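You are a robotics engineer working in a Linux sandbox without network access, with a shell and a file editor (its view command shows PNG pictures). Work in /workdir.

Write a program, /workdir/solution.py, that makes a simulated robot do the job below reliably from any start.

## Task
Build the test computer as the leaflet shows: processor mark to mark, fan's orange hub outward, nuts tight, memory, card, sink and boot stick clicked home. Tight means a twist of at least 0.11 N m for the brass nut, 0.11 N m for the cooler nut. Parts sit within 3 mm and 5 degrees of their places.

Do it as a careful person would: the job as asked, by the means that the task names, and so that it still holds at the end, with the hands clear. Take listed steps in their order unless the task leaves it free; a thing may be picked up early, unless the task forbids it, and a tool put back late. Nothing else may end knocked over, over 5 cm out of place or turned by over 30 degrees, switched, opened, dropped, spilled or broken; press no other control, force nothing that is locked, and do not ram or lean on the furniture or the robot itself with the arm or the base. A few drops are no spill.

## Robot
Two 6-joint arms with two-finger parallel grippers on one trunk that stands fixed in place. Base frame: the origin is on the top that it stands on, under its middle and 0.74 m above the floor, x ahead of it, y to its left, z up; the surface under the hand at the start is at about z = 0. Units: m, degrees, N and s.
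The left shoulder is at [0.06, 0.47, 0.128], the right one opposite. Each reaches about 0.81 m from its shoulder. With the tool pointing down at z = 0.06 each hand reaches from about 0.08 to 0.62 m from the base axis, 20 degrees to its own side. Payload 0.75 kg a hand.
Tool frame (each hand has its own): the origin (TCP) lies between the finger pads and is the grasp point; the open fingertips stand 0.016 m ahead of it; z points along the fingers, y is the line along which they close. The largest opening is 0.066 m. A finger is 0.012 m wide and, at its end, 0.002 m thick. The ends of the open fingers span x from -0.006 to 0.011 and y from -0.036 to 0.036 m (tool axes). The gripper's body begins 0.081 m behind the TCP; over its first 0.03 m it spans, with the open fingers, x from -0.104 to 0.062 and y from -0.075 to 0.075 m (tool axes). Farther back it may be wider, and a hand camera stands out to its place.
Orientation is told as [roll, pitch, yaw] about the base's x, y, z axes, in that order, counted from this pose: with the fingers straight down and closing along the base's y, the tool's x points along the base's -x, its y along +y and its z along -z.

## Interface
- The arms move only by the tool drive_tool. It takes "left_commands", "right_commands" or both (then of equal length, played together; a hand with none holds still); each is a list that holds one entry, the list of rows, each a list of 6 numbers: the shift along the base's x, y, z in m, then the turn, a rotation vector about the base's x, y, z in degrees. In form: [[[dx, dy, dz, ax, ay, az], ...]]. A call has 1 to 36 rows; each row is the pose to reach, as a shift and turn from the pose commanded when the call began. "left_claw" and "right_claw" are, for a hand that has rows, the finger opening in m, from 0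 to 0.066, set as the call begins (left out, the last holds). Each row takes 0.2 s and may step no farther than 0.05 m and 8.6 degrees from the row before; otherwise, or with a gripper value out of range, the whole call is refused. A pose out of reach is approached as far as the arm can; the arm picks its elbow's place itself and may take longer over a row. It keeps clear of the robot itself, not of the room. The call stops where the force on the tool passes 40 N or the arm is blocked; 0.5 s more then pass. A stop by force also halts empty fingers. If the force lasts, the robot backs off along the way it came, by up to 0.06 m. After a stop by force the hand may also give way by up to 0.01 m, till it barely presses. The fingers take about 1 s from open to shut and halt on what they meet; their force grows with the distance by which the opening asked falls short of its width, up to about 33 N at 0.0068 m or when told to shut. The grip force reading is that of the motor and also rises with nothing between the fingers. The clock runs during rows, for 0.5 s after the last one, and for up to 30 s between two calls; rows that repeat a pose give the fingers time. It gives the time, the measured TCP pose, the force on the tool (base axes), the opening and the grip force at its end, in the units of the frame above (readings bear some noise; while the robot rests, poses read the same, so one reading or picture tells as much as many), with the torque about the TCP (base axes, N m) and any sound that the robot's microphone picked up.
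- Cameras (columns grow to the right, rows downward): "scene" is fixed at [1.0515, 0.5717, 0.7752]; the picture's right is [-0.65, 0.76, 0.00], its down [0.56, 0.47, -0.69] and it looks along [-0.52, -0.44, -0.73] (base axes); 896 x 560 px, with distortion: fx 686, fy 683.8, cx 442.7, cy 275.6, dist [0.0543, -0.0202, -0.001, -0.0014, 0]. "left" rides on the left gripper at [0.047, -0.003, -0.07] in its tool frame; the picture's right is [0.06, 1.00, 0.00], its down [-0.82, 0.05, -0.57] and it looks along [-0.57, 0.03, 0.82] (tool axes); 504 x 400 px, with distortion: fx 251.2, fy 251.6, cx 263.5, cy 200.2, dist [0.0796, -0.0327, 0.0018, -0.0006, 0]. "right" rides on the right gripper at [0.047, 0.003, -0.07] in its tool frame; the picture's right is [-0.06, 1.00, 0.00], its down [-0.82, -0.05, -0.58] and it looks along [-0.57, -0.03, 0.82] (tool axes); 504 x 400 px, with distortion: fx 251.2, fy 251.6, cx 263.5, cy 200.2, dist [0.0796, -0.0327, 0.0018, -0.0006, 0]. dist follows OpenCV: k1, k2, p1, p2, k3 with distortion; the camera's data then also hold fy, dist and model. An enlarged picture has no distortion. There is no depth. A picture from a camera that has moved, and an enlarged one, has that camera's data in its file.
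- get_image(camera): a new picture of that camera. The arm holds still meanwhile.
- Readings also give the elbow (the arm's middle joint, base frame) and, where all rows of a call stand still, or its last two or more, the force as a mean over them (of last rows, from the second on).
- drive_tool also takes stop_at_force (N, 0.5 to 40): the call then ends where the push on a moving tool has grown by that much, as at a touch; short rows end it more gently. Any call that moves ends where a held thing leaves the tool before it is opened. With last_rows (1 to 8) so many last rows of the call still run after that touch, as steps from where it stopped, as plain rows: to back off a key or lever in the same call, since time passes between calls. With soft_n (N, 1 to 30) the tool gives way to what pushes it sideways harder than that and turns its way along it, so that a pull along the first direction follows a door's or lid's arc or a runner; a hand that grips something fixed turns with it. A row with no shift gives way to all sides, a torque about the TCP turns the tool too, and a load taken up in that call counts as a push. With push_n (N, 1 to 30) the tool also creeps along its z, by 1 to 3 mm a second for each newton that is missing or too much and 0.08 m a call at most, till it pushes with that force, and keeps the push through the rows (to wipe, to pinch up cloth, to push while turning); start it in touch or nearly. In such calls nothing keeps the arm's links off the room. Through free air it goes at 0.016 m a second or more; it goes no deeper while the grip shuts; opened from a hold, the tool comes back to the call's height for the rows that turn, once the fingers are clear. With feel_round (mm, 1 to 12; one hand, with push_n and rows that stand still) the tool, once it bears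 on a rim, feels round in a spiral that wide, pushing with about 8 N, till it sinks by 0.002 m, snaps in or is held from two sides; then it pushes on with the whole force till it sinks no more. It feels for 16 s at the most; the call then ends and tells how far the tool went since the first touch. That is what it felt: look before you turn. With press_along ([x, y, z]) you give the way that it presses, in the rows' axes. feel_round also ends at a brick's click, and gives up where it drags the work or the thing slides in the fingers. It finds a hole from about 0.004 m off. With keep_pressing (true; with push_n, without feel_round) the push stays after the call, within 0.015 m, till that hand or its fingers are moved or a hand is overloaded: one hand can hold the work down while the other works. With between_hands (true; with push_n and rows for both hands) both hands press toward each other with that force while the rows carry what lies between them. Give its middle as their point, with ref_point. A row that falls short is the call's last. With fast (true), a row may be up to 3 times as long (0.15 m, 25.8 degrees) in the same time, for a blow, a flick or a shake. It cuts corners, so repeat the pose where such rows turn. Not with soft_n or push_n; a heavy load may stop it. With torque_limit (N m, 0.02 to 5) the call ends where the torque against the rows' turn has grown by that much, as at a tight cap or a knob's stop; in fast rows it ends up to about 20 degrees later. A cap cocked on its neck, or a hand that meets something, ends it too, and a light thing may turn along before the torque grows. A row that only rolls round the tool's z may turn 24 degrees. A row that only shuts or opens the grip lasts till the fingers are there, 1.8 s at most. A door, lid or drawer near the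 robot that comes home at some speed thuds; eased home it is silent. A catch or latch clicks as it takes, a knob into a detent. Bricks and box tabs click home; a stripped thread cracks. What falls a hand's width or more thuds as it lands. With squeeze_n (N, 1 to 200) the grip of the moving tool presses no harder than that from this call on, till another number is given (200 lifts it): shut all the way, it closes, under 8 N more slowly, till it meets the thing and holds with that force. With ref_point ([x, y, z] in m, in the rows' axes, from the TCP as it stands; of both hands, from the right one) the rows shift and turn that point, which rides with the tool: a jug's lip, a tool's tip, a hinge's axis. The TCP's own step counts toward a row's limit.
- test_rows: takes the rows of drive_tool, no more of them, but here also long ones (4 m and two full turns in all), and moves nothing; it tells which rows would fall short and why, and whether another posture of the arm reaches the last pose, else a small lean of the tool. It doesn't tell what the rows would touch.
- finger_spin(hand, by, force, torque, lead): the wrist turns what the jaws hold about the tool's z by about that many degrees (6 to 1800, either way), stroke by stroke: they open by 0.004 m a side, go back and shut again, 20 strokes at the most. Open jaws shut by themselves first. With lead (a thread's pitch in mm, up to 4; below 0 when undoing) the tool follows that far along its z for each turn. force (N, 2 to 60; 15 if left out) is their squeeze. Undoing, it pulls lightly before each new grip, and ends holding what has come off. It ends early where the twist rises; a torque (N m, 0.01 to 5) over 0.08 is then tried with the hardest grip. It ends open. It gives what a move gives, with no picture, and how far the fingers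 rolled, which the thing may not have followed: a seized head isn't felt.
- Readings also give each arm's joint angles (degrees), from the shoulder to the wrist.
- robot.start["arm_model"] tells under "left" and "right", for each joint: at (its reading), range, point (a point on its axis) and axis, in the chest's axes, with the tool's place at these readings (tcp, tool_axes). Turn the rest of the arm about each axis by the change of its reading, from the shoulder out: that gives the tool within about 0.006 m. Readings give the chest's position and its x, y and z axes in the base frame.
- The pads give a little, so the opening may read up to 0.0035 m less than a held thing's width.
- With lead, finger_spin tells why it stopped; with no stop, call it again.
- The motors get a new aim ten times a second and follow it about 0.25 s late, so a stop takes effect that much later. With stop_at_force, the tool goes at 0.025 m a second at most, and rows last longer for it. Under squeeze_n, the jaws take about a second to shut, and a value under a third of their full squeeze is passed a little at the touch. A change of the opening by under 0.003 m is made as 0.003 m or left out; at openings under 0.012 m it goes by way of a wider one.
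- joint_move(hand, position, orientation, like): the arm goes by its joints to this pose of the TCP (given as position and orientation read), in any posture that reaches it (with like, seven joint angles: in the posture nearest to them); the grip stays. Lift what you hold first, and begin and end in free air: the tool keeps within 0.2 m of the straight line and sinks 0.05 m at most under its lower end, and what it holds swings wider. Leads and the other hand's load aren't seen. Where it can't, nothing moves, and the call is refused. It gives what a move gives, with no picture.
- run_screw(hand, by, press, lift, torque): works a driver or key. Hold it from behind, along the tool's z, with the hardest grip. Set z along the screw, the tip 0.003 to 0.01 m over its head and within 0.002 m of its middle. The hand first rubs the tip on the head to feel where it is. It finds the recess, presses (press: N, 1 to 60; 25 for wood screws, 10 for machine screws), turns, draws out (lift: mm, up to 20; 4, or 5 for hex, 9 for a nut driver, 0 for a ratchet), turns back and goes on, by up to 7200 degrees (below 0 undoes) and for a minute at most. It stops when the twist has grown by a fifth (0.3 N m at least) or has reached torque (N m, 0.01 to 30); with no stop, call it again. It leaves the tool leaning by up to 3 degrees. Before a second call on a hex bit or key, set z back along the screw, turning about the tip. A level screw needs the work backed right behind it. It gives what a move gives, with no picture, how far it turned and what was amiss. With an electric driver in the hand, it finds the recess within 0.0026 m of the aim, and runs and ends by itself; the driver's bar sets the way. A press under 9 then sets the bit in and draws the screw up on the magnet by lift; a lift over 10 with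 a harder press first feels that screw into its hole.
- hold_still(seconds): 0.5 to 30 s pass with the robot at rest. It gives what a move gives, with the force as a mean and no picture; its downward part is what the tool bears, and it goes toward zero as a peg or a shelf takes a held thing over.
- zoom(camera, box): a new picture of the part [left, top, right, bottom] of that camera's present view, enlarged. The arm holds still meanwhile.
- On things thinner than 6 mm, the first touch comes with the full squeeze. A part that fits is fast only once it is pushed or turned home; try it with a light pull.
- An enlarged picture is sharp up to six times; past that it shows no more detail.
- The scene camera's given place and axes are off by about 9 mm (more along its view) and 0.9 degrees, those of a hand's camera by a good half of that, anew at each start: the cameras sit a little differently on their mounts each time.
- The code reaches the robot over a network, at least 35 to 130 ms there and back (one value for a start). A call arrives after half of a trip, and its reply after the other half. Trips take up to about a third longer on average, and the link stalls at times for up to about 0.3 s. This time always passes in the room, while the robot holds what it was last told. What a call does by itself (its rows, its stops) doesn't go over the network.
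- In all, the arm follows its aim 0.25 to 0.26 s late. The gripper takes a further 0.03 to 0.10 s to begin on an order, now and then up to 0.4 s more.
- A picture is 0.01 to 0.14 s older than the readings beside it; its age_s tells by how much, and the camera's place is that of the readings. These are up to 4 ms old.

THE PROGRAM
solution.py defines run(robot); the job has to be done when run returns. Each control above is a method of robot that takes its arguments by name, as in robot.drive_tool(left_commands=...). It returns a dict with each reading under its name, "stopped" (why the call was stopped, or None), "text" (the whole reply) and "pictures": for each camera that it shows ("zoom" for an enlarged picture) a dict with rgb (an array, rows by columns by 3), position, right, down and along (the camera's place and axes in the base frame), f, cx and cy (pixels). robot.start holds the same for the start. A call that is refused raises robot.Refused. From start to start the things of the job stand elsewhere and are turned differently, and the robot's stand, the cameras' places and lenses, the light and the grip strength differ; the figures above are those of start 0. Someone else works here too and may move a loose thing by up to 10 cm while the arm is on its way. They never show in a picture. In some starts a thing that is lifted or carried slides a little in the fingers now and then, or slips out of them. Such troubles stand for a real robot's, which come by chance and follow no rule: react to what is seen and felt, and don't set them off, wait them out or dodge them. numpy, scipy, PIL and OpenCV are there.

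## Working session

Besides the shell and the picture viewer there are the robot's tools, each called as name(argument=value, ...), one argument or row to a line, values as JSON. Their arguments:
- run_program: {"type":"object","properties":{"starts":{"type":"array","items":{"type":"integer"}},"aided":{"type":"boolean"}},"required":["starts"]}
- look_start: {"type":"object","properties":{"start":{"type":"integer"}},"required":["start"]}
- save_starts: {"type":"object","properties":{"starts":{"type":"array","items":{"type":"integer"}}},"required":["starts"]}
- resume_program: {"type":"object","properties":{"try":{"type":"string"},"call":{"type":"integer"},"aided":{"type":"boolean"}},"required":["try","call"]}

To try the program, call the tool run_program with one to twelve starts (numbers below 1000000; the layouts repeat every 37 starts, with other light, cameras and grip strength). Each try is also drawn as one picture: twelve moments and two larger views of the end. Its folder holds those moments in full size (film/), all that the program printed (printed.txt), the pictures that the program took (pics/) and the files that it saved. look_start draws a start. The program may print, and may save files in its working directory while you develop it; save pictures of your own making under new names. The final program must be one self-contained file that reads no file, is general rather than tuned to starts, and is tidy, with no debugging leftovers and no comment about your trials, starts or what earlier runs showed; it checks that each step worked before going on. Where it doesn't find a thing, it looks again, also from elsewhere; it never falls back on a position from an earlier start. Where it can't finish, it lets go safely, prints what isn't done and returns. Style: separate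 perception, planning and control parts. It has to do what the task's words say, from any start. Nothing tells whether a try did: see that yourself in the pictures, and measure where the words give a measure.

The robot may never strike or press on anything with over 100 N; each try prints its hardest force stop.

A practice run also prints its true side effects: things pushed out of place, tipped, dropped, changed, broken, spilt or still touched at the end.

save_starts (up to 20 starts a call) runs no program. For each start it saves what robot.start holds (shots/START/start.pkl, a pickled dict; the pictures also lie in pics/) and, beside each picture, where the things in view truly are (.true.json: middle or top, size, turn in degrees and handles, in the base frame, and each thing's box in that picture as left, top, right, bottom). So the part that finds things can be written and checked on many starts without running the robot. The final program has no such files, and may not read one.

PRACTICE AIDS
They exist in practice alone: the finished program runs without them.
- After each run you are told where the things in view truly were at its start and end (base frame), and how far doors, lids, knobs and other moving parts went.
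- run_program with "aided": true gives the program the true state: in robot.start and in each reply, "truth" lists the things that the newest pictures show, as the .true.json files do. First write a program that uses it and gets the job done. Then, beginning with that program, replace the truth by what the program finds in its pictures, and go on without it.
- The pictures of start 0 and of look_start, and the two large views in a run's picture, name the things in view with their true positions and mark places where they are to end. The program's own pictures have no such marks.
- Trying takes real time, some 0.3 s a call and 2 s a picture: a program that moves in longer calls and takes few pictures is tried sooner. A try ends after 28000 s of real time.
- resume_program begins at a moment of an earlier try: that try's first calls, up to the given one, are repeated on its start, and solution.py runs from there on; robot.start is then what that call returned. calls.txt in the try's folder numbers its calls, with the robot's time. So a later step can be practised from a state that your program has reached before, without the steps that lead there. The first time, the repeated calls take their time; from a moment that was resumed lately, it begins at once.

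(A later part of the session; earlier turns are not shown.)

```bash
cd /workdir; cat src/i_skills.py
```

```text
# ======================================================================================
# Control: finding, taking, passing, setting in, pressing and screwing
# ======================================================================================

GRIPPED = spread((0.7, 0.4, 0.7), (1.2, 2.0, 1.2))
SLIPPED = spread((0.4, 0.1, 0.4), (0.3, 1.0, 0.3))
SLID = spread((4, 0.3, 4), (1, 7, 1))
SWUNG = spread((10, 0.3, 10), (1, 22, 1))
LET_GO = spread(0.8, 1.2)
SEATED = spread((0.4, 0.4, 0.15), (0.15, 0.15, 0.4))
THREAD_PITCH = 0.7 * MM
TIGHT_TWIST = 0.08
BENCH_HALVES = [box((-300, 215), ys, (0, 60), None).corners * MM for ys in ((150, 540), (-520, -150), (-180, 180))]
LOOKOUTS = np.array([(x, y, 0) for x in (-230, -90, 40, 150) for y in range(-480, 481, 160) if x > -200 or abs(y) > 300]) * MM


class Missing(Trouble):
    """A part isn't where it was thought to be."""


def weights_for(kind, height=1.0):
    """How much the shifts and turns of a part matter as it is set in."""
    half = (kind.shape.high - kind.shape.low) / 2
    tilts = np.maximum(0.5 * half[1::-1], 0.036 + 0.6 * kind.mouth * MM)
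    return np.r_[1, 1, height, tilts, 0.008 if len(kind.alike) > 4 else np.clip(half[:2].max(), 0.022, 0.075)]


def clearance(part, seat):
    """How high a part stands above its seat, at the highest corner of its foot."""
    corners = part.shape.corners
    foot = [part.kind.middle] if len(part.kind.alike) > 4 else corners[corners[:, 2] < part.kind.middle[2]]
    return (carry(part.pose, np.array(foot)) - carry(seat.pose, np.array(foot)))[:, 2].max()


class Skills:
    def __init__(self, robot, world, eyes):
        self.world, self.eyes, self.estimate = world, eyes, world.estimate
        self.hands = {arm: Hand(robot, world, arm) for arm in world.arms.values()}

    def rest(self, arm):
        if np.linalg.norm(arm.tool.pose[:3, 3] - rest_pose(arm)[:3, 3]) > 0.03:
            self.hands[arm].travel(rest_pose(arm))

    def use(self, arm):
        """An arm's hand, once the other arm has made room."""
        self.rest(self.world.other(arm))
        return self.hands[arm]

    def withdraw(self):
        """Lift the hands off whatever they were at."""
        for hand in self.hands.values():
            with suppress(Trouble):
                if hand.tool[2, 3] < 0.17:
                    hand.slide(raised(0.02)(hand.tool))
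                hand.get_clear(0, 12 * MM)

    def holds(self, part):
        arm = self.world.holder(part)
        return arm is not None and self.hands[arm].held_width is not None

    def look_at(self, point, distance, bearing=None, arms=None):
        """Bring a free hand's camera to bear on a point. Tells the hand's name, or None if none gets there."""
        free = [arm for arm in arms or self.hands if self.hands[arm].held_width is None]
        for arm in sorted(free, key=lambda arm: np.linalg.norm(arm.shoulder.pose[:3, 3] - point)):
            tool = lookout(self.world, arm, point, distance, bearing)
            if tool is not None:
                self.use(arm).travel(tool, WIDEST)
                return arm.name
        return None

    def views(self, near, reach):
        """Views of the bench within reach of a point: first the scene camera's, then the hands', the nearest first."""
        def nearest(points):
            return sorted(points, key=lambda point: np.linalg.norm(np.reshape(point, (-1, 3)).mean(axis=0) - near))

        for arm in self.hands:
            self.rest(arm)
        local = reach < 0.3
        for corners in [near + reach * box((-1, 1), (-1, 1), (0, 0.3), None).corners] if local else nearest(BENCH_HALVES):
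            yield "scene", self.eyes.view("scene", corners)
        around = [near + 0.06 * way for way in (0 * X, X, -X, Y, -Y)]
        for point in around if local else nearest(LOOKOUTS):
            camera = self.look_at(point, 0.27)
            if camera:
                yield camera, self.eyes.view(camera)

    def examine(self, part):
        """Look at a part from several sides to learn just how it lies. Tells whether it is really there."""
        sights = [self.eyes.sight_of("scene", part)]
        for side in (1, -1):
            camera = self.look_at(part.middle, 0.14 + 1.2 * part.kind.size, unit(0.2 * X + 0.5 * side * Y - Z))
            if camera:
                sights.insert(0, self.eyes.sight_of(camera, part))
        return self.eyes.locate(part, sights)

    def search(self, part, rounds):
        """Find a part in rounds of (reach from its last place, whether it may have fallen), and others on the way."""
        near, last, ruled_out = part.middle * [1, 1, 0], part.pose, []
        for reach, fallen in rounds:
            for camera, view in self.views(near, reach):
                self.eyes.measure(view, self.world.table, self.eyes.fixtures(), effort=2)
                sought = [part] if fallen else [each for each in self.world.unknown if each.kind.stands or each is part]
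                self.eyes.spot(camera, view, sought, near, reach, fallen, ruled_out)
                if part.known and (not fallen or self.examine(part)):
                    return
                if part.known:
                    ruled_out.append(part.middle)
                    part.known, part.local = False, last
        raise Missing(f"the {part.name} isn't found")

    def orient(self, part):
        """Settle by its colours which way round a part lies whose outline doesn't tell."""
        if self.eyes.tell_apart("scene", part):
            return
        slant = 0.8 if part.shape.high[2] > 0.05 else 0.1
        for side, distance in ((1, 0.19), (-1, 0.19), (1, 0.25), (-1, 0.25)):
            camera = self.look_at(part.middle, distance, unit(side * slant * part.pose[:3, 1] - 0.6 * Z))
            if camera and self.eyes.tell_apart(camera, part):
                return
        print(f"It isn't clear which way round the {part.name} lies.")

    def in_hand(self, part, doubt):
        """A covariance given at the pads and in the tool's axes, as one of a held part's errors."""
        tool = inverse(part.local)
        return restated(doubt, tool[:3, :3], carry(tool, PAD))

    def tool_for(self, part, place):
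        return place @ inverse(part.local)

    def grip(self, hand, part, stance):
        """Shut the fingers on a part. They centre it and square it."""
        before, opening = hand.arm.opening, hand.shut()
        note("grip", part.name, opening / MM, stance.width / MM, hand.reply[hand.name + "_grip_force"])
        if not max(stance.width - 4 * MM, MM) < opening < stance.width + 4 * MM:
            hand.open(before)
            hand.slide(backed(hand.tool, 0.03) if self.world.holder(part) else raised(0.03)(hand.tool))
            raise Missing(f"the fingers missed the {part.name}")
        off = inverse(hand.tool) @ part.pose @ stance.grasp
        step = np.r_[carry(off, PAD) - PAD, rotvec(off)] * [1, 0, 1, 0, 1, 0]
        self.estimate.attach(part, hand.arm.tool, motion(step, PAD) @ inverse(stance.grasp), spread(0, 0))
        self.estimate.loosen(part, self.in_hand(part, GRIPPED))
        hand.load, hand.held_width, part.moved = part.kind.weight, min(opening, stance.width), True

    def check_held(self, hand, part):
        """See how a part sits in the hand, even if it has slid or swung. One that the fingers hide counts as unmoved."""
        before = part.local
        for camera, slack, effort in ((hand.name, SLIPPED, 2), (hand.name, SLID, 3), ("scene", SLID, 3),
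                                      (hand.name, SWUNG, 8), ("scene", SWUNG, 8)):
            if slack is SWUNG:
                hand.shut()
            if self.eyes.inspect(camera, part, None, self.in_hand(part, slack), effort=effort, least=0.45 + 0.007 * effort)[1]:
                if gap(PAD[None], [(part.shape, part.local)], 0.01) < 6 * MM or part.kind is CONTACT_FRAME:
                    return
                self.estimate.attach(part, part.parent, before, spread(0, 0))
                self.estimate.loosen(part, self.in_hand(part, GRIPPED))
        note("UNSEEN in hand", part.name)

    def has_slid(self, part, stance):
        """Whether a part sits in the hand so far from the planned grasp that the plan no longer holds."""
        move, turn = difference(stance.grasp @ shift(PAD), inverse(part.local) @ shift(PAD))
        return np.linalg.norm(move) > 3.5 * MM or np.linalg.norm(turn) > 7 * DEG

    def straddle(self, hand, part, stance, opening):
        """Bring the open fingers round a part from above. Tips that are to end close over the ground feel for it."""
        grasp, top = inverse(part.pose) @ stance.tool, carry(part.pose, part.shape.corners)[:, 2].max()
        rise = min(max(top - carry(stance.tool, PAD)[2], 0), 0.025) + 8 * MM
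        hand.travel(raised(rise + 13 * MM)(stance.tool), opening)
        for attempt in range(3):
            if not self.eyes.confirm(hand.name, part):
                raise Missing(f"the {part.name} isn't where it was")
            target = part.pose @ grasp
            tips = carry(target, np.r_[TIP + Y * opening / 2, TIP - Y * opening / 2])
            grounded = gap(tips - 1.7 * MM * Z, self.world.bodies([part]), MM) < 0
            hand.settle(raised(rise)(target), 1.2 * MM, weights=EVEN * [1, 1, 0.4, 1, 1, 1])
            hand.nudge(raised(MM * (1 + grounded))(target), wary=True)
            if hand.miss(target)[2] > -5.5 * MM:
                left = hand.settle(raised(MM * grounded)(target), 0.6 * MM, carry(target, PAD), tries=3, wary=True)
                if grounded:
                    hand.nudge(raised(-MM)(target), push=-1.5 * Z)
                note("at grasp", left / MM, grounded, hand.miss(target)[:3] / MM, hand.force)
                if hand.miss(target)[2] > -(2.2 + 0.5 * attempt) * MM:
                    return
            note("BLOCKED", hand.miss(target)[:3] / MM, hand.force)
            hand.nudge(raised(rise + 10 * MM)(target))
        raise Missing(f"the fingers don't get round the {part.name}")

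    def take(self, part, stance):
        hand = self.use(stance.arm)
        self.straddle(hand, part, stance, roomy_opening(self.world, part, stance))
        part.haunts.append(part.pose)
        self.grip(hand, part, stance)
        hand.slide(raised(0.03)(hand.tool))
        self.check_held(hand, part)
        note("taken", hand.force, hand.arm.opening / MM, dd(inverse(stance.grasp), part.local))

    def stand_up(self, part):
        """Turn a part that lies on its broad side onto a narrow one, from where the fingers can take it."""
        swing = (plan_rearing if part.kind is CARD else plan_tipping)(self.world, part)
        note("SWING", swing.arm.name, swing.cost, dd(at(), swing.before), dd(at(), swing.after), swing.tools[0][:3, 2], swing.tools[-1][:3, 2])
        hand, start = self.use(swing.arm), inverse(swing.before) @ swing.tools[0]
        if part.kind is CARD:
            self.straddle(hand, part, Stance(swing.arm, start, 0, swing.before, 0), opened(0, 8 * MM))
            hand.shut()
        else:
            hand.travel(raised(0.03)(swing.tools[0]), 0)
            if not self.eyes.confirm(hand.name, part):
                raise Missing(f"the {part.name} isn't where it was")
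            hand.settle(part.pose @ start, 0.8 * MM, wary=True)
        change = part.pose @ inverse(swing.before)
        tools, after = change @ swing.tools, change @ swing.after
        part.haunts += [part.pose, after]
        hand.follow(hand.arm.joints_for(tools[1:])[0], longest=10 * MM, shortest=5 * MM, free=False)
        hand.nudge(tools[-1], push=-Z)
        note("swung", hand.miss(tools[-1])[:3] / MM, hand.force, hand.arm.opening / MM)
        self.estimate.attach(part, self.world.table, after, ASTRAY)
        self.part_with(hand, part, opened(0, 12 * MM) if part.kind is CARD else 0)
        if not self.examine(part):
            raise Missing(f"the {part.name} doesn't stand")

    def pass_over(self, part, giving, taking):
        """One hand holds a part out and the other takes it."""
        giver, taker = self.use(giving.arm), self.hands[taking.arm]
        giver.travel(self.tool_for(part, giving.place))
        self.check_held(giver, part)
        taker.travel(backed(part.pose @ taking.grasp, 0.04), opened(taking.width, TAKING))
        for distance in (0.02, 0.0):
            self.eyes.inspect(taker.name, part, None, effort=2)
            target = backed(part.pose @ taking.grasp, distance)
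            left = taker.settle(target, 0.8 * MM, carry(target, PAD), tries=4)
            note("meet", left / MM, taker.force, giver.force)
        self.grip(taker, part, taking)
        giver.open(opened(giving.width, LEAVING))
        giver.slide(backed(giver.tool, 0.05))
        self.check_held(taker, part)
        note("passed", dd(inverse(taking.grasp), part.local))

    def offset(self, part, seat):
        """How far a part's foot is from its seat."""
        return part.pose[:3, 3] - seat.pose[:3, 3]

    def sight(self, hand, part, seat, cameras=2, slack=SLIPPED):
        """Look from the hand and from the scene camera how a held part stands to its seat."""
        self.estimate.loosen(self.world.frame, JOSTLED)
        self.estimate.loosen(part, self.in_hand(part, slack))
        seen = np.array([self.eyes.inspect(camera, part, seat.base, places=[seat.pose], effort=1 if slack is SLIPPED else 3)
                         for camera in (hand.name, "scene")[:cameras]])
        if not seen[:, 1].any():
            self.check_held(hand, part)
        note("sight", seen.ravel() * 1, dd(seat.pose, part.pose))
        return seen[:, 0].any()

    def lower(self, hand, part, seat, height, force, aside=np.zeros(3), sideways=0.0):
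        """Go down to a height above the seat, or press with a force on what is met before. Tells the offset reached."""
        target = self.tool_for(part, shift(aside + Z * height) @ seat.pose)
        focus = carry(part.pose, np.array(part.kind.focus) * MM)
        hand.nudge(target, focus, weights_for(part.kind), unit(aside) * sideways - Z * force)
        note("lower", height / MM, force, aside[:2] / MM, sideways, dd(seat.pose, part.pose), hand.force)
        return self.offset(part, seat)

    def hover(self, hand, part, seat, height, aside=np.zeros(3), tolerance=0.5 * MM):
        place = shift(aside + Z * height) @ seat.pose
        focus = carry(place, np.array(part.kind.focus) * MM)
        return hand.settle(self.tool_for(part, place), tolerance, focus, weights_for(part.kind, 0.3), 3)

    def part_with(self, hand, part, opening):
        """Open the fingers and lift them clear of a part."""
        hand.open(opening)
        above = carry(part.pose, part.shape.corners)[:, 2].max() - carry(hand.tool, TIP)[:, 2].min()
        hand.slide(raised(np.clip(above + 0.012, 0.028, 0.05))(hand.tool))

    def let_go(self, hand, part, base, width):
        stance = Stance(hand.arm, inverse(part.local), width, part.pose, 0)
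        self.estimate.attach(part, base, inverse(base.pose) @ part.pose, LET_GO)
        self.part_with(hand, part, roomy_opening(self.world, part, stance))

    def set_down(self, part, stance, base, height=14 * MM):
        """Leave a held part on something for a while."""
        hand, seat = self.use(stance.arm), Seat(base, inverse(base.pose) @ stance.place)
        hand.travel(self.tool_for(part, raised(height)(seat.pose)))
        self.sight(hand, part, seat, 1)
        self.hover(hand, part, seat, height - 11 * MM, tolerance=MM)
        part.haunts.append(seat.pose)
        for _ in range(3):
            if self.lower(hand, part, seat, -0.5 * MM, 1.5)[2] < 1.5 * MM:
                break
        self.let_go(hand, part, base, stance.width)
        if seat.local[2, 2] > 0.99:
            self.estimate.attach(part, base, upright(part.local, seat.local), LET_GO)

    def park(self, part, stance):
        world = self.world
        base = world.board if world.board.parent is world.frame else world.frame
        self.set_down(part, stance, world.table if abs(stance.place[1, 3]) > TRAY_Y[0] * MM else base)

    def put_aside(self, part):
        """Put a held part back into its holder, or lay it on the bare table."""
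        self.set_down(part, plan_aside(self.world, part), self.world.table, 0.035)

    def rub(self, hand, part, seat, reach, slack):
        """Press a part lightly on its seat and push it this way and that. Tells whether it gets into the seat's mouth:
        if it sinks, rests low, or is held from all sides."""
        mouth, snug = part.kind.mouth * MM, part.kind.snug * MM
        offset, spots = self.offset(part, seat), []
        first = offset[2]
        for turn in (0, 180, 90, 270, 45, 225, 135, 315):
            way = rot(Z * turn * DEG) @ seat.pose[:3, 0]
            for sideways in (1.0, 2.5):
                offset = self.lower(hand, part, seat, offset[2] - 1.5 * MM, 3, reach * way, sideways)
                depth = (mouth - offset[2] + slack) / (mouth - snug)
                if np.linalg.norm(offset[:2]) > 4 * MM:
                    return False
                if offset[2] < mouth - 3.5 * MM or depth > 0.3 and first - offset[2] > 0.6 * (mouth - snug):
                    return np.linalg.norm(offset[:2]) < 2.8 * MM
                if depth > 0.58 or offset @ way > 0.7 * reach:
                    break
            spots.append(offset[:2])
            if len(spots) >= 4 and depth > (0.35 if np.ptp(spots[-4:], axis=0).max() < 0.9 * reach else 0.58):
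                return True
        return False

    def enter(self, hand, part, seat):
        """Feel a held part into the mouth of its seat, with a fresh look before each new try."""
        mouth = part.kind.mouth * MM
        for attempt in range(5):
            if attempt:
                hand.nudge(self.tool_for(part, raised(mouth + 4 * MM)(seat.pose)))
                self.estimate.loosen(self.world.frame, 16 * JOSTLED)
                self.sight(hand, part, seat, slack=SLID if attempt % 2 == 0 else 4 * SLIPPED)
            left = self.hover(hand, part, seat, mouth + 2 * MM)
            note("enter", attempt, left / MM)
            offset = self.lower(hand, part, seat, max(mouth - 5 * MM, -MM), 2)
            if offset[2] < mouth - 3.5 * MM and np.linalg.norm(offset[:2]) < 2.5 * MM:
                return
            if self.rub(hand, part, seat, (1.3 + 0.35 * attempt) * MM, 0.2 * attempt * MM):
                return
        raise Trouble(f"the {part.name} doesn't go into its place")

    def approach(self, hand, part, seat):
        """Bring a held part close over its seat, and see how the two stand to each other."""
        mouth, aside = part.kind.mouth * MM, seat.pose[:3, :3] @ part.kind.aside * MM
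        for _ in range(3):
            hand.travel(self.tool_for(part, shift(aside + Z * (mouth + 14 * MM)) @ seat.pose))
            if self.sight(hand, part, seat):
                self.hover(hand, part, seat, mouth + 4 * MM, aside / 3, MM)
                self.sight(hand, part, seat)
                return
            self.eyes.find_frame()
        raise Trouble(f"the place for the {part.name} isn't seen")

    def set_in(self, part, seat, stance):
        """Put a held part into its seat and let go of it. Tells whether it clicked."""
        hand, kind = self.use(stance.arm), part.kind
        bottom = max(kind.let_go, kind.snug) * MM
        self.approach(hand, part, seat)
        part.haunts.append(raised(kind.snug * MM)(seat.pose))
        hand.heard = ""
        for attempt in range(3):
            self.enter(hand, part, seat)
            for force in (2, 3, 5):
                if self.offset(part, seat)[2] > bottom + 4 * MM:
                    self.lower(hand, part, seat, bottom + 2 * MM, force)
            for force in (0,) if kind.let_go else (4, 6):
                if self.lower(hand, part, seat, bottom - 0.5 * MM, force)[2] < bottom + MM:
                    break
            clicked = kind.clicks and self.push_home(hand, part.pose[:3, 3])
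            if clicked or self.offset(part, seat)[2] < bottom + (1.2 + 0.7 * attempt + 0.5 * kind.let_go) * MM:
                self.let_go(hand, part, seat.base, stance.width)
                return clicked
            note("STUCK", dd(seat.pose, part.pose))
            hand.nudge(self.tool_for(part, raised((kind.mouth + 4) * MM)(seat.pose)))
            self.sight(hand, part, seat, slack=SLID)
        raise Trouble(f"the {part.name} sticks in its place")

    def review(self, camera, part, seat, height):
        """Look how a part sits that has been let go, and tell whether it is in its seat, at a height above it."""
        expected = raised(height)(seat.local)
        self.estimate.attach(part, seat.base, expected, restated(spread(1.2, 1.8), np.eye(3), part.kind.middle))
        self.estimate.loosen(self.world.frame, JOSTLED)
        seen = [self.eyes.inspect(name, part, seat.base, effort=2)[1] for name in (camera, "scene")]
        if not any(seen) and not self.eyes.confirm(camera, part, ASTRAY):
            raise Missing(f"the {part.name} isn't seen in its place")
        most = min(0.65 * (part.kind.mouth * MM - height) + 0.3 * MM, 3.5 * MM)
        sits = np.linalg.norm(self.offset(part, seat)[:2]) < 2.8 * MM and clearance(part, seat) - height < most
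        note("REVIEW", part.name, seen, sits, height / MM, clearance(part, seat) / MM, dd(seat.pose, part.pose))
        return sits

    def note_seated(self, part, seat, height=0.0):
        """From now on take a part to sit squarely in its seat, within the seat's play."""
        play = np.clip(part.local[:3, 3] - seat.local[:3, 3], -0.5 * MM, 0.5 * MM) * [1, 1, 0]
        self.estimate.attach(part, seat.base, shift(play + Z * height) @ seat.local, SEATED)

    def push_home(self, hand, point, most=48):
        """Push straight down ever harder until a click is heard, or the hand sinks because something slides."""
        start = hand.tool
        for force in range(8, most + 1, 4):
            if hand.heard_click or start[2, 3] - hand.tool[2, 3] > 7 * MM:
                break
            hand.nudge(raised(hand.tool[2, 3] - start[2, 3] - MM)(start), point, push=-Z * force)
            note("push", force, dd(start, hand.tool), hand.force)
        return hand.heard_click

    def press(self, part, stance, most=48):
        """Press on a part with the tips of the shut fingers. Tells whether it clicked."""
        hand = self.use(stance.arm)
        hand.travel(raised(14 * MM)(stance.tool), 0)
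        self.eyes.confirm(hand.name, part)
        target = part.pose @ stance.grasp
        hand.settle(raised(2.5 * MM)(target), 0.6 * MM)
        hand.heard = ""
        hand.nudge(raised(-MM)(target), push=-3 * Z)
        clicked = self.push_home(hand, carry(hand.tool, PAD), most)
        hand.ease()
        hand.slide(raised(0.025)(hand.tool))
        return clicked

    def screw(self, nut, seat, stance, angle):
        """Run a nut down its stud stroke by stroke, and go on until the hardest grip slips on it."""
        hand, turned = self.use(stance.arm), inverse(seat.pose) @ stance.place
        first, feed = self.offset(nut, seat)[2], THREAD_PITCH * angle / (360 * DEG)
        last = max(3, int(np.ceil(200 * DEG / angle)))

        def place(height):
            self.estimate.attach(nut, seat.base, raised(max(height, 0))(seat.local @ turned), SEATED)

        place(0)
        opening = roomy_opening(self.world, nut, replace(stance, place=nut.pose), self.arc(nut, stance, angle))
        opening = min(opening, opened(stance.width, 4 * MM))
        place(first)
        self.straddle(hand, nut, replace(stance, place=nut.pose), opening)
        twists, tight = [], False
        for height in np.arange(first - feed, -3.5 * THREAD_PITCH, -feed):
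            place(height + feed)
            twists.append(self.stroke(hand, nut, stance, angle, height < THREAD_PITCH))
            if hand.arm.opening < stance.width - 4 * MM:
                self.part_with(hand, nut, opening)
                raise Missing(f"the {nut.name} isn't on its stud")
            free = np.median(twists[:max(int(0.7 * first / feed), 2)]) if first > 2 * THREAD_PITCH else hand.free_twist
            note("stroke", height / MM, twists[-1], hand.force, hand.arm.opening / MM)
            tight = height < -0.4 * THREAD_PITCH and np.median(twists[-last:]) - free > TIGHT_TWIST
            place(height)
            if tight:
                break
            hand.follow(hand.arm.joints_for(self.arc(nut, stance, angle)[::-1])[0], opening, shortest=44 * MM, before=2)
            if len(twists) % (2 * last) == 0 and self.eyes.confirm(hand.name, nut, SEATED):
                note("NUT", height / MM, dd(seat.pose, nut.pose))
        hand.free_twist = free
        self.part_with(hand, nut, opening)
        note("TWIST", tight, free, opening / MM, np.array(twists[-2 * last:]) - free)
        return tight

    def arc(self, nut, stance, angle):
        tools = [nut.pose @ pose(rot(-Z * turn)) @ stance.grasp for turn in np.linspace(0, angle, int(angle / (7 * DEG)) + 2)]
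        return np.array(tools)

    def stroke(self, hand, nut, stance, angle, late):
        """Grip and turn clockwise; tells the twist on the tool at the end."""
        path = hand.arm.joints_for(raised(-0.7 * MM)(self.arc(nut, stance, angle)))[0]
        hand.follow(path, 0, shortest=44 * MM, free=False, before=1, after=2 if late else 0)
        return hand.twist

    def drag_frame(self, stance, move):
        """Pull the frame over the table by one of its standoffs."""
        hand, frame = self.use(stance.arm), self.world.frame
        hand.travel(raised(0.025)(stance.tool), opened(stance.width, 2 * TAKING))
        self.eyes.measure(self.eyes.view(hand.name), frame, slack=JOSTLED)
        target = frame.pose @ stance.grasp
        hand.settle(target, MM)
        hand.shut()
        start = hand.tool[:3, 3]
        hand.haul(shift(move) @ hand.tool)
        frame.local, frame.moved = shift((hand.tool[:3, 3] - start) * [1, 1, 0]) @ frame.local, True
        hand.open(opened(stance.width, 2 * TAKING))
        hand.slide(raised(0.04)(hand.tool))
        self.estimate.loosen(frame, restated(spread((2, 2, 0.05), (0.02, 0.02, 2)), np.eye(3), carry(stance.grasp, PAD)))
        for camera in ("scene", hand.name):
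            self.eyes.measure(self.eyes.view(camera, carry(frame.pose, frame.shape.corners)), frame, effort=3)
        note("frame", dd(at(), frame.local))
```

```bash
cd /workdir; cat src/c_vision.py
```

```text
# ======================================================================================
# Perception: pictures, drawings of the models, and fitting one to the other
# ======================================================================================

NEAR = 0.012


class View:
    """A picture without distortion and the camera that took it."""

    def __init__(self, picture, camera):
        self.f, self.centre = picture["f"], np.array([picture["cx"], picture["cy"]], float)
        self.rgb = np.asarray(picture["rgb"])
        if "dist" in picture:
            lens = np.array([[self.f, 0, self.centre[0]], [0, picture["fy"], self.centre[1]], [0, 0, 1]])
            self.f *= 1.04
            plain = np.array([[self.f, 0, self.centre[0]], [0, self.f, self.centre[1]], [0, 0, 1]])
            maps = cv2.initUndistortRectifyMap(lens, np.array(picture["dist"], float), None, plain,
                                               self.rgb.shape[1::-1], cv2.CV_32FC1)
            self.rgb = cv2.remap(self.rgb, *maps, cv2.INTER_CUBIC, borderMode=cv2.BORDER_REPLICATE)
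        self.size = np.array(self.rgb.shape[1::-1])
        self.camera, self.pose = camera, camera.pose
        self._tones, self._gradients = {}, {}

    def project(self, points):
        local = carry(inverse(self.pose), points)
        depth = local[..., 2]
        return local[..., :2] / np.maximum(depth, 1e-4)[..., None] * self.f + self.centre, depth

    def slopes(self, pixels):
        return (pixels - self.centre) / self.f

    def rays(self, pixels):
        slopes = self.slopes(np.asarray(pixels, float))
        return np.concatenate([slopes, np.ones_like(slopes[..., :1])], axis=-1) @ self.pose[:3, :3].T

    def on_level(self, pixels, height):
        rays = self.rays(pixels)
        return self.pose[:3, 3] + rays * (height - self.pose[2, 3]) / rays[..., 2:]

    def inside(self, pixels, margin=0):
        return ((pixels >= margin) & (pixels <= self.size - 1 - margin)).all(axis=-1)

    def tones(self, blur):
        if blur not in self._tones:
            self._tones[blur] = cv2.GaussianBlur(tone(self.rgb), (0, 0), blur)
        return self._tones[blur]

    def gradients(self, blur):
        """The steps in tone across and down the picture, on the scale of the blur."""
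        if blur not in self._gradients:
            self._gradients[blur] = [cv2.Sobel(self.tones(blur), cv2.CV_32F, *order, scale=2.5 * blur / 8)
                                     for order in ((1, 0), (0, 1))]
        return self._gradients[blur]


def camera_pose(picture):
    left, _, right = np.linalg.svd(np.array([picture["right"], picture["down"], picture["along"]], float).T)
    return pose(left @ right, picture["position"])


def tone(rgb):
    """Colours on a scale on which a change of light is nearly a constant offset."""
    return np.log(np.asarray(rgb, np.float32) + 25)


def sample(image, pixels):
    pixels = pixels.astype(np.float32)
    return cv2.remap(image, pixels[..., 0], pixels[..., 1], cv2.INTER_LINEAR, borderMode=cv2.BORDER_REPLICATE)


@dataclass
class Hits:
    depth: np.ndarray
    body: np.ndarray
    normal: np.ndarray
    colour: np.ndarray

    def shaded(self):
        return self.colour * (0.72 + 0.28 * self.normal[:, 2:])


def cast(view, pixels, bodies):
    """What the rays through these pixels meet first among bodies, a list of (shape, pose)."""
    count = len(pixels)
    hits = Hits(np.full(count, np.inf), np.full(count, -1), np.zeros((count, 3)), np.zeros((count, 3)))
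    rays = view.rays(pixels)
    for index, (shape, place) in enumerate(bodies):
        corners, depth = view.project(carry(place, shape.bounds))
        low, high = corners.min(axis=1), corners.max(axis=1)
        ahead = depth.max(axis=1) > NEAR
        cut = depth.min(axis=1) < 1e-3
        low[cut], high[cut] = -1e6, 1e6
        solids = np.flatnonzero(ahead & (high >= 0).all(axis=1) & (low <= view.size).all(axis=1))
        if not len(solids):
            continue
        low, high = low[solids], high[solids]
        near = np.flatnonzero(((pixels >= low.min(axis=0)) & (pixels <= high.max(axis=0))).all(axis=1))
        u, v = pixels[near, :1], pixels[near, 1:]
        ray, solid = np.nonzero((u >= low[:, 0]) & (u <= high[:, 0]) & (v >= low[:, 1]) & (v <= high[:, 1]))
        if not len(ray):
            continue
        ray, solid = near[ray], solids[solid]
        counts = shape.plane_count[solid]
        pair, rank = ranges(counts)
        plane = shape.first_plane[solid][pair] + rank
        normals = shape.planes[:, :3] @ place[:3, :3].T
        outside = shape.planes[:, :3] @ carry(inverse(place), view.pose[:3, 3]) + shape.planes[:, 3]
        slope = np.einsum("ij,ij->i", normals[plane], rays[ray[pair]]) + 1e-12
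        reach = -outside[plane] / slope
        starts = np.cumsum(counts) - counts
        entering = np.where(slope < 0, reach, -np.inf)
        enter = np.maximum.reduceat(entering, starts)
        leave = np.minimum.reduceat(np.where(slope < 0, np.inf, reach), starts)
        face = np.maximum.reduceat(np.where(entering == enter[pair], plane, 0), starts)
        met = np.flatnonzero((enter < leave) & (enter > NEAR) & (enter < hits.depth[ray]))
        met = met[np.argsort(-enter[met], kind="stable")]
        hits.depth[ray[met]] = enter[met]
        hits.body[ray[met]] = index
        hits.normal[ray[met]] = normals[face[met]]
        hits.colour[ray[met]] = shape.colours[solid[met]]
    return hits


@dataclass
class Outline:
    """Points on the visible edges of some bodies, and the step in colour expected across each."""
    points: np.ndarray
    tangents: np.ndarray
    steps: np.ndarray


def image_normals(view, points, tangents):
    pixels, depth = view.project(points)
    along = unit(view.project(points + 1e-4 * tangents)[0] - pixels)
    return pixels, along[:, ::-1] * [1, -1], depth


def outline(view, bodies, others, spacing, gap=1.5, limit=900):
    """Edge points of bodies, about spacing pixels apart, that neither they nor others hide."""
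    eye = view.pose[:3, 3]
    found = []
    for index, (shape, place) in enumerate(bodies):
        ends = carry(place, shape.edge_ends)
        normals = shape.edge_normals @ place[:3, :3].T
        facing = np.einsum("ijk,ik->ij", normals, eye - ends[:, 0]) > 0
        sharp = (normals[:, 0] * normals[:, 1]).sum(axis=1) < 0.85
        pixels, depth = view.project(ends)
        wanted = np.where(sharp, facing.any(axis=1), facing[:, 0] != facing[:, 1]) & (depth.max(axis=1) > NEAR)
        wanted &= (depth.min(axis=1) < NEAR) | ((pixels.max(axis=1) > 0) & (pixels.min(axis=1) < view.size)).all(axis=1)
        span = ends[:, 1] - ends[:, 0]
        sight = unit(ends.mean(axis=1) - eye)
        length = np.linalg.norm(np.cross(span, sight), axis=1) * view.f / np.maximum(depth.mean(axis=1), 0.06)
        scatter = (np.arange(len(length)) * 0.618) % 1
        counts = np.where(wanted & (length > 0.5), np.floor(length / spacing + scatter), 0).astype(int)
        edge, rank = ranges(counts)
        points = ends[edge, 0] + span[edge] * ((rank + 0.5) / counts[edge])[:, None]
        found.append((points, unit(span[edge]), np.full(len(edge), index)))
    points, tangents, body = (np.concatenate(column) for column in zip(*found))
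    pixels, normals, depth = image_normals(view, points, tangents)
    keep = np.flatnonzero(view.inside(pixels, 4) & (depth > NEAR))
    if len(keep) > 2 * limit:
        keep = keep[np.linspace(0, len(keep) - 1, 2 * limit).astype(int)]
    count = len(keep)
    sides = np.concatenate([pixels[keep] - gap * normals[keep], pixels[keep] + gap * normals[keep]])
    hits = cast(view, sides, bodies + others)
    met = np.isfinite(hits.depth)
    spots = eye + view.rays(sides) * np.where(met, hits.depth, 0)[:, None]
    own = np.tile(points[keep], (2, 1))
    on_face = met & (np.abs(((spots - own) * hits.normal).sum(axis=1)) < 0.15 * MM)
    on_face &= (np.linalg.norm(spots - own, axis=1) < 12 * gap * np.tile(depth[keep], 2) / view.f)
    on_face &= hits.body == np.tile(body[keep], 2)
    hidden = ~on_face & (hits.depth < np.tile(depth[keep], 2) - 0.5 * MM - 4 * gap * np.tile(depth[keep], 2) / view.f)
    first, second = slice(0, count), slice(count, None)
    colours = tone(hits.shaded())
    steps = np.where((met[first] & met[second])[:, None], colours[second] - colours[first], 0)
    flat = ((hits.normal[first] * hits.normal[second]).sum(axis=1) > 0.9) & (np.abs(steps).max(axis=1) < 0.03)
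    flat &= np.abs(((spots[first] - spots[second]) * hits.normal[first]).sum(axis=1)) < 2 * MM
    good = (on_face[first] | on_face[second]) & ~hidden[first] & ~hidden[second] & ~flat
    return Outline(points[keep[good]], tangents[keep[good]], steps[good])


def edge_strength(changes, steps):
    """How well changes of tone (..., points, offsets, 3) suit the steps that the model expects."""
    size = np.linalg.norm(changes, axis=-1)
    expected = np.linalg.norm(steps, axis=-1)[:, None]
    agreement = np.einsum("...ijk,ik->...ij", changes, unit(steps)) / (size + 1e-6)
    certainty = np.clip((expected - 0.35) / 0.7, 0, 1)
    return size * (1 - certainty + certainty * np.clip(0.4 + agreement, 0, 1))


def nearby_edges(view, pixels, normals, steps, reach, blur):
    """Edges along each normal within reach: their offsets and strengths (zero where there is none)."""
    offsets = np.arange(-reach - 2, reach + 3) * max(1.0, blur * 0.75)
    line = pixels[:, None] + offsets[None, :, None] * normals[:, None]
    side = 1.5 * blur * normals[:, None, ::-1] * [1, -1]
    image = view.tones(blur)
    profile = sample(image, line) + sample(image, line + side) + sample(image, line - side)
    strength = edge_strength((profile[:, 2:] - profile[:, :-2]) / 3, steps)
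    before, middle, after = strength[:, :-2], strength[:, 1:-1], strength[:, 2:]
    peak = (middle > before) & (middle >= after)
    fraction = np.where(peak, 0.5 * (before - after) / np.minimum(before - 2 * middle + after, -1e-9), 0)
    return offsets[2:-2] + fraction * (offsets[1] - offsets[0]), np.where(peak, middle, 0)


def motion_rows(view, points, normals, centre):
    """Pixels that each point moves along its normal for a shift and a turn about centre."""
    pixels, depth = view.project(points)
    pull = np.c_[normals, -(normals * view.slopes(pixels)).sum(axis=1)] * (view.f / depth)[:, None]
    pull = pull @ view.pose[:3, :3].T
    return np.c_[pull, np.cross(points - centre, pull)]


def spread(shifts, turns):
    """Covariance of a pose from standard deviations in millimetres and degrees."""
    return np.diag(np.r_[np.broadcast_to(shifts, 3) * MM, np.broadcast_to(turns, 3) * DEG] ** 2) + 1e-14 * np.eye(6)


def motion(step, centre):
    return shift(step[:3]) @ turn_about(step[3:], centre)


def tracer(view, bodies, others):
    """A function that draws the outline of bodies after a change of their pose."""
    return lambda change, spacing, limit: outline(view, [(shape, change @ place) for shape, place in bodies],
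                                                  others, spacing, limit=limit)


def finger_tracer(view, tool, opening):
    """The same for the edges along which the dark fingers stand out in their own camera's picture."""
    shares = np.linspace(0.04, 0.96, 24)[:, None, None]
    ends = np.concatenate([FINGER_EDGES * [1, side, 1] + Y * side * opening / 2 for side in (1, -1)])
    inner = np.repeat([[0.002, side * (opening / 2 + 0.005), -0.005] for side in (1, -1)], len(FINGER_EDGES), axis=0)

    def trace(change, spacing, limit):
        place = change @ tool
        points = carry(place, ends[:, 0] + shares * (ends[:, 1] - ends[:, 0])).reshape(-1, 3)
        tangents = np.tile(unit(ends[:, 1] - ends[:, 0]) @ place[:3, :3].T, (len(shares), 1))
        pixels, normals, depth = image_normals(view, points, tangents)
        inward = ((view.project(carry(place, np.tile(inner, (len(shares), 1))))[0] - pixels) * normals).sum(axis=1)
        seen = view.inside(pixels, 6) & (depth > NEAR)
        return Outline(points[seen], tangents[seen], -np.sign(inward[seen, None]) * np.ones(3))
    return trace


@dataclass
class Fit:
    """A rigid correction about a centre, how sure it is, and how well the pictures bear it out."""
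    step: np.ndarray
    centre: np.ndarray
    information: np.ndarray
    support: float
    count: int
    surprise: float

    @property
    def change(self):
        return motion(self.step, self.centre)


def edge_scores(view, edges, steps, centre, blur):
    """For each trial step: the summed strength of the picture's edges under the moved outline."""
    turns = Rotation.from_rotvec(steps[:, 3:]).as_matrix()
    to_camera = view.pose[:3, :3].T
    origin = (centre + steps[:, :3] - view.pose[:3, 3]) @ to_camera.T
    local = (to_camera @ turns).astype(np.float32) @ (edges.points - centre).T.astype(np.float32)
    local += origin[:, :, None]
    scale = view.f / np.maximum(local[:, 2], NEAR)
    u, v = local[:, 0] * scale + np.float32(view.centre[0]), local[:, 1] * scale + np.float32(view.centre[1])
    normals = image_normals(view, edges.points, edges.tangents)[1].astype(np.float32)
    across, down = (cv2.remap(image, u.astype(np.float32), v.astype(np.float32), cv2.INTER_LINEAR)
                    for image in view.gradients(blur))
    changes = across * normals[:, :1] + down * normals[:, 1:]
    lengthwise = np.abs(across * normals[:, 1:] - down * normals[:, :1]).sum(axis=2).T
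    strength = np.maximum(edge_strength(changes.transpose(1, 0, 2), edges.steps.astype(np.float32)) - 0.3 * lengthwise, 0)
    return (strength / (strength + 0.25)).sum(axis=0)


def search(view, edges, centre, prior, random, tries=1200, keep=30):
    """The likeliest steps within the prior, found by narrowing a cloud of trial steps on ever sharper pictures."""
    if len(edges.points) < 6:
        return np.zeros((1, 6))
    rows = motion_rows(view, edges.points, image_normals(view, edges.points, edges.tangents)[1], centre)
    root = np.linalg.cholesky(prior)
    sizes, axes = np.linalg.eigh((rows @ root).T @ (rows @ root) / len(rows))
    pixels, basis = np.sqrt(np.maximum(sizes, 1e-9)), root @ axes
    if pixels.max() < 1.0:
        return np.zeros((1, 6))
    blur = max(1.0, np.round(np.prod(np.sort(np.maximum(pixels, 1))[-3:]) ** (1 / 3) / 3))
    cloud = random.normal(size=(2 * tries, 6)) * np.where(pixels > blur / 2, 1.15, 0.3)
    cloud[0] = 0
    for _ in range(12):
        scores = edge_scores(view, edges, cloud @ basis.T, centre, blur) / len(rows)
        best = cloud[np.argsort(-(scores - 0.002 * (cloud ** 2).sum(axis=1)))]
        best = distinct(best[:8 * keep], pixels, 0.8 * blur)[:keep]
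        if blur <= 1 and len(cloud) < tries:
            break
        jitter = np.minimum(0.6 * blur / pixels, 0.5)
        blur = max(1.0, np.floor(blur / 1.4))
        parents = best[(random.random(tries // 2) ** 2 * len(best)).astype(int)]
        cloud = np.concatenate([best, parents + random.normal(size=parents.shape) * jitter])
    return distinct(best, pixels, 4)[:3] @ basis.T


def distinct(ranked, scales, distance):
    """The ranked points without those that lie close to a better one."""
    close = np.linalg.norm((ranked[:, None] - ranked[None]) * scales, axis=2) < distance
    kept = []
    for index in range(len(ranked)):
        if not close[index, kept].any():
            kept.append(index)
    return ranked[kept]


def polish(view, trace, centre, prior, step, reaches=(4, 3, 3, 2, 2)):
    """Least squares of the distances between the model's edges and the picture's, under the prior."""
    firmness = np.linalg.inv(prior)
    for stage, reach in enumerate(reaches):
        if stage in (0, 2):
            drawn = motion(step, centre)
            edges = trace(drawn, 3, 450)
            if len(edges.points) < 6:
                return Fit(np.zeros(6), centre, np.zeros((6, 6)), 0.0, 0, 0.0)
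        change = motion(step, centre) @ inverse(drawn)
        points = carry(change, edges.points)
        pixels, normals, _ = image_normals(view, points, edges.tangents @ change[:3, :3].T)
        offsets, strength = nearby_edges(view, pixels, normals, edges.steps, int(reach) + 1, 0.8)
        strength = strength / (strength + 0.12) * (strength > 0.025)
        pick = np.arange(len(points)), (strength * np.exp(-2 * (offsets / reach) ** 2)).argmax(axis=1)
        miss = offsets[pick]
        weight = strength[pick] / (1 + (miss / (0.25 * reach)) ** 2) ** 2 / (0.4 * reach) ** 2
        rows = motion_rows(view, points, normals, centre + step[:3])
        information = rows.T @ (rows * weight[:, None])
        step = step + np.linalg.solve(information + firmness, rows.T @ (weight * miss) - firmness @ step)
    support = (np.minimum(strength[pick] / 0.4, 1) * np.exp(-0.5 * (miss / 0.8) ** 2)).mean()
    return Fit(step, centre, information, support, len(points), np.sqrt(step @ firmness @ step))


def best_fit(fits):
    most = max(found.count for found in fits) + 1
    return max(fits, key=lambda found: found.support * (found.count / most) ** 0.3 - 0.004 * found.surprise ** 2)


def fit(view, trace, centre, prior, effort=1):
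    """The rigid correction that makes a traced outline agree best with the view; more effort for wide priors."""
    random = np.random.default_rng(0)
    edges = trace(at(), 5, 260)
    steps = [step for _ in range(effort) for step in search(view, edges, centre, prior, random)]
    best = best_fit([polish(view, trace, centre, prior, step) for step in steps])
    if effort > 1:
        steps = search(view, trace(best.change, 5, 260), centre + best.step[:3], prior / 9, random)
        best = best_fit([best] + [polish(view, trace, centre, prior, best.step + step) for step in steps])
    return best


@dataclass
class Sighting:
    """A pose, the doubt left, and how well the edges, the colours and how many of the views bear it out."""
    place: np.ndarray
    doubt: np.ndarray
    support: float
    colours: float
    witnesses: int

    @property
    def merit(self):
        return self.support + 0.12 * self.colours


def fit_in_all(sights, shape, place, prior):
    """Fit a shape in several views in turn, twice over."""
    def fit_in(sight, doubt, effort):
        centre = carry(place, (shape.low + shape.high) / 2)
        return fit(sight.view, tracer(sight.view, [(shape, place)], sight.bodies), centre, doubt + spread(0.7, 0.3), effort)

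    for doubt, effort in ((prior, 2), (prior / 4, 1)):
        for sight in sights:
            found = fit_in(sight, doubt, effort)
            if found.count >= 25 and found.support > 0.35:
                place = found.change @ place
                doubt = np.linalg.inv(np.linalg.inv(doubt) + np.linalg.solve(np.eye(6) + found.information @ spread(1, 1.5),
                                                                             found.information))
    fits = [fit_in(sight, spread(0.3, 0.3), 1) for sight in sights]
    note("all", dd(at(), place), [(round(found.support, 2), found.count) for found in fits]) if DEBUG else None
    weights = np.sqrt([found.count for found in fits]) + 1e-6
    colours = [sight.score(shape, place[:3, :3], place[None, :3, 3])[0] for sight in sights]
    return Sighting(place, doubt, np.average([found.support for found in fits], weights=weights),
                    np.average(colours, weights=weights), sum(found.count >= 25 and found.support > 0.42 for found in fits))


def likeness(tones, expected, light, hue):
    """The log-likelihood of tones where others are expected, with some scatter in lightness and in hue. Shadows darken."""
    miss = tones - expected
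    level = miss.mean(axis=-1)
    tint = ((miss - level[..., None]) ** 2).sum(axis=-1)
    level = level / (light + 0.07 * (level < 0))
    return -8 * np.log1p(level ** 2 / 15) - 3 * np.log1p(tint / hue ** 2 / 4) - np.log(light * hue ** 2)


class Clues:
    """What a view shows beyond the bodies that are known to be in it."""
    STEP = 3

    def __init__(self, view, bodies):
        self.view, self.bodies, self._favours = view, bodies, {}
        self.tones = view.tones(1.0)[::self.STEP, ::self.STEP]
        size = self.tones.shape[:2]
        self.pixels = np.indices(size)[::-1].reshape(2, -1).T * float(self.STEP)
        hits = cast(view, self.pixels, bodies)
        met = np.isfinite(hits.depth)
        misses = self.tones.reshape(-1, 3) - tone(hits.shaded())
        self.balance = np.median(misses[met], axis=0) if met.any() else np.zeros(3)
        model = np.c_[tone(hits.shaded()) + self.balance, np.full((len(met), 2), (0.4, 0.12))]
        surfaces = np.unique(hits.colour @ [1, 256, 65536] + 0.5 * (hits.normal[:, 2] > 0.7), return_inverse=True)[1]
        for surface in np.flatnonzero(np.bincount(surfaces) > 300):
            chosen = surfaces == surface
            usual = np.median(misses[chosen], axis=0)
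            rest = misses[chosen] - usual
            model[chosen, :3] += usual - self.balance
            model[chosen, 3] = 0.05 + 1.5 * np.median(np.abs(rest.mean(axis=1)))
            model[chosen, 4] = 0.035 + 1.5 * np.median(rest.std(axis=1))
        model = model.reshape(*size, 5).astype(np.float32)
        shifted = (np.roll(model, way, (0, 1)) for way in ((0, 0), (1, 0), (-1, 0), (0, 1), (0, -1)))
        self.known = np.max([likeness(self.tones, each[..., :3], each[..., 3], each[..., 4]) for each in shifted], axis=0)
        self.known[~met.reshape(size)] = 4
        self.depth = hits.depth.reshape(size)

    def explain(self, body):
        """Count one more body as known."""
        depth = cast(self.view, self.pixels, [body]).depth.reshape(self.depth.shape)
        self.known[depth < self.depth] = np.inf
        self.depth, self._favours = np.minimum(self.depth, depth), {}

    def suits(self, tones, colours):
        expected = tone(0.88 * np.asarray(colours))
        return likeness(tones, expected + self.balance, 0.33, 0.045 + 0.4 * expected.std(axis=-1))

    def favour(self, colour):
        """How much better each pixel suits a colour, with or without glare, than what is known to be there."""
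        if colour not in self._favours:
            glaring = 0.25 * np.array(colour) + 200 if colour in SHINY else np.array(colour) + 35
            suits = np.maximum(self.suits(self.tones, colour), self.suits(self.tones, glaring) - 0.5)
            self._favours[colour] = np.clip(suits - self.known, -2.5, 2.5)
        return self._favours[colour]

    def _cells(self, pixels):
        column, row = np.moveaxis(np.round(np.clip(pixels, 0, self.view.size - self.STEP) / self.STEP).astype(int), -1, 0)
        return row, column

    def stirred(self, shape, points, width):
        """Whether something of a shape's colours shows within a width round each of some points."""
        pixels, depth = self.view.project(points)
        favour = np.max([self.favour(colour) for colour in set(map(tuple, shape.colours))], axis=0)
        sums = cv2.integral((favour > 0.5).astype(np.uint8))
        reach = (0.5 * width * self.view.f / np.maximum(depth, 0.05))[:, None]
        (top, left), (bottom, right) = self._cells(pixels - reach), self._cells(pixels + reach)
        shown = sums[bottom, right] - sums[top, right] - sums[bottom, left] + sums[top, left]
        return (depth > NEAR) & (shown > 0.12 * (2 * reach[:, 0] / self.STEP) ** 2)

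    def contest(self, shape, places):
        """How well each of some poses of a shape suits the view, summed over the pixels where their colours differ."""
        hits = [cast(self.view, self.pixels, [(shape, place)]) for place in places]
        colours = np.array([hit.colour for hit in hits])
        telling = np.all([hit.depth < self.depth.ravel() for hit in hits], axis=0) & (np.ptp(colours, axis=0).max(axis=1) > 50)
        suits = self.suits(self.tones.reshape(-1, 3)[telling], colours[:, telling])
        return np.clip(suits - suits.mean(axis=0), -1, 1).sum(axis=1), telling.sum()

    def score(self, shape, axes, positions):
        """How well the view bears out a shape with these axes at each of some positions, and nothing like it round it."""
        points, normals, owners = shape.patches
        facing = np.maximum(unit(self.view.pose[:3, 3] - positions) @ (normals @ axes.T).T, 0)
        shown = facing.max(axis=0) > 0.1
        pixels, depth = self.view.project(positions[:, None] + points[shown] @ axes.T)
        cells = self._cells(pixels)
        weights = facing[:, shown] * (self.view.inside(pixels) & (depth > NEAR) & (depth < self.depth[cells] + 4 * MM))
        colours, which = np.unique(shape.colours[owners[shown]], axis=0, return_inverse=True)
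        favours = np.array([self.favour(tuple(colour)) for colour in colours])
        scores = (favours[(which.ravel(), *cells)] * weights).sum(axis=1) / np.sqrt(weights.sum(axis=1) * facing.sum(axis=1) + 1e-6)
        good = np.flatnonzero(scores > 0.2)
        if len(good):
            ways = np.array([rot(Z * turn)[0, :2] for turn in np.arange(0, 360, 22.5) * DEG])
            rim = np.take_along_axis(pixels[good], (pixels[good] @ ways.T).argmax(axis=1)[..., None], axis=1)
            ring = rim + ways * (2 * self.STEP + 0.08 * np.ptp(rim, axis=1).max(axis=1))[:, None, None]
            scores[good] -= np.maximum(favours.max(axis=0)[self._cells(ring)], 0).mean(axis=1) * np.minimum(scores[good] / 2, 1)
        return scores


class Relief:
    """The height of some bodies over the table."""
    CELL = 2 * MM

    def __init__(self, bodies, low, high):
        self.low = low
        self.heights = np.zeros(((high - low) / self.CELL).astype(int)[::-1] + 1, np.float32)
        solids = [carry(place, solid.corners * MM) for shape, place in bodies for solid in shape.solids]
        for corners in sorted(solids, key=lambda corners: corners[:, 2].max()):
            plan = cv2.convexHull(np.round((corners[:, :2] - low) / self.CELL).astype(np.int32))
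            cv2.fillConvexPoly(self.heights, plan, float(corners[:, 2].max()))

    def under(self, points):
        cells = np.clip(np.round((points[..., :2] - self.low) / self.CELL), 0, np.array(self.heights.shape[::-1]) - 1).astype(int)
        return self.heights[cells[..., 1], cells[..., 0]]


def resting(relief, shape, axes, spots, tilts):
    """How a shape comes to rest over each of some spots: for each tilt, its axes, its positions and whether they are uneven."""
    middle = (shape.low + shape.high) / 2
    points = np.concatenate([shape.patches[0], shape.skin[::len(shape.skin) // 60 + 1]]) - middle
    turned = [rot(tilt) @ axes for tilt in tilts]
    levels, uneven = [], []
    for each in turned:
        offsets = points @ each.T
        grounds = relief.under(spots[:, None] + 0.85 * offsets[:, :2])
        levels.append((grounds - offsets[:, 2]).max(axis=1))
        uneven.append(np.ptp(grounds, axis=1) > 2 * MM)
    lowest = np.argmin(np.array(levels) + 0.004 * np.linalg.norm(tilts, axis=1)[:, None], axis=0)
    for index in np.unique(np.r_[0, lowest]):
        chosen = (lowest == index) | (index == 0)
        yield turned[index], np.c_[spots, levels[index]][chosen] - turned[index] @ middle, uneven[index][chosen]


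def likely_places(clues, relief, shape, attitudes, tilts, spots, count):
    """The poses that the clues bear out best, among those of a shape resting at some spots in some attitudes."""
    middle, size = (shape.low + shape.high) / 2, np.linalg.norm(shape.high - shape.low)
    spots = spots[clues.stirred(shape, np.c_[spots, relief.under(spots) + 0.25 * size], 0.5 * size)]
    found = []
    for attitude, first in product(attitudes, range(0, len(spots), 1000)):
        for axes, positions, uneven in resting(relief, shape, attitude, spots[first:first + 1000], tilts):
            scores = clues.score(shape, axes, positions) - 0.4 * uneven - 9 * (positions[:, 2] > 0.15)
            found += [(scores[index], pose(axes, positions[index])) for index in np.argsort(-scores)[:20 * count]
                      if scores[index] > 0.4]
    found.sort(key=lambda entry: -entry[0])
    kept = []
    for _, place in found:
        if len(kept) == count:
            break
        if all(np.linalg.norm(carry(place, middle) - carry(other, middle)) > 0.3 * size
               or np.trace(place[:3, :3].T @ other[:3, :3]) < 2.6 for other in kept):
            kept.append(place)
    return kept
```

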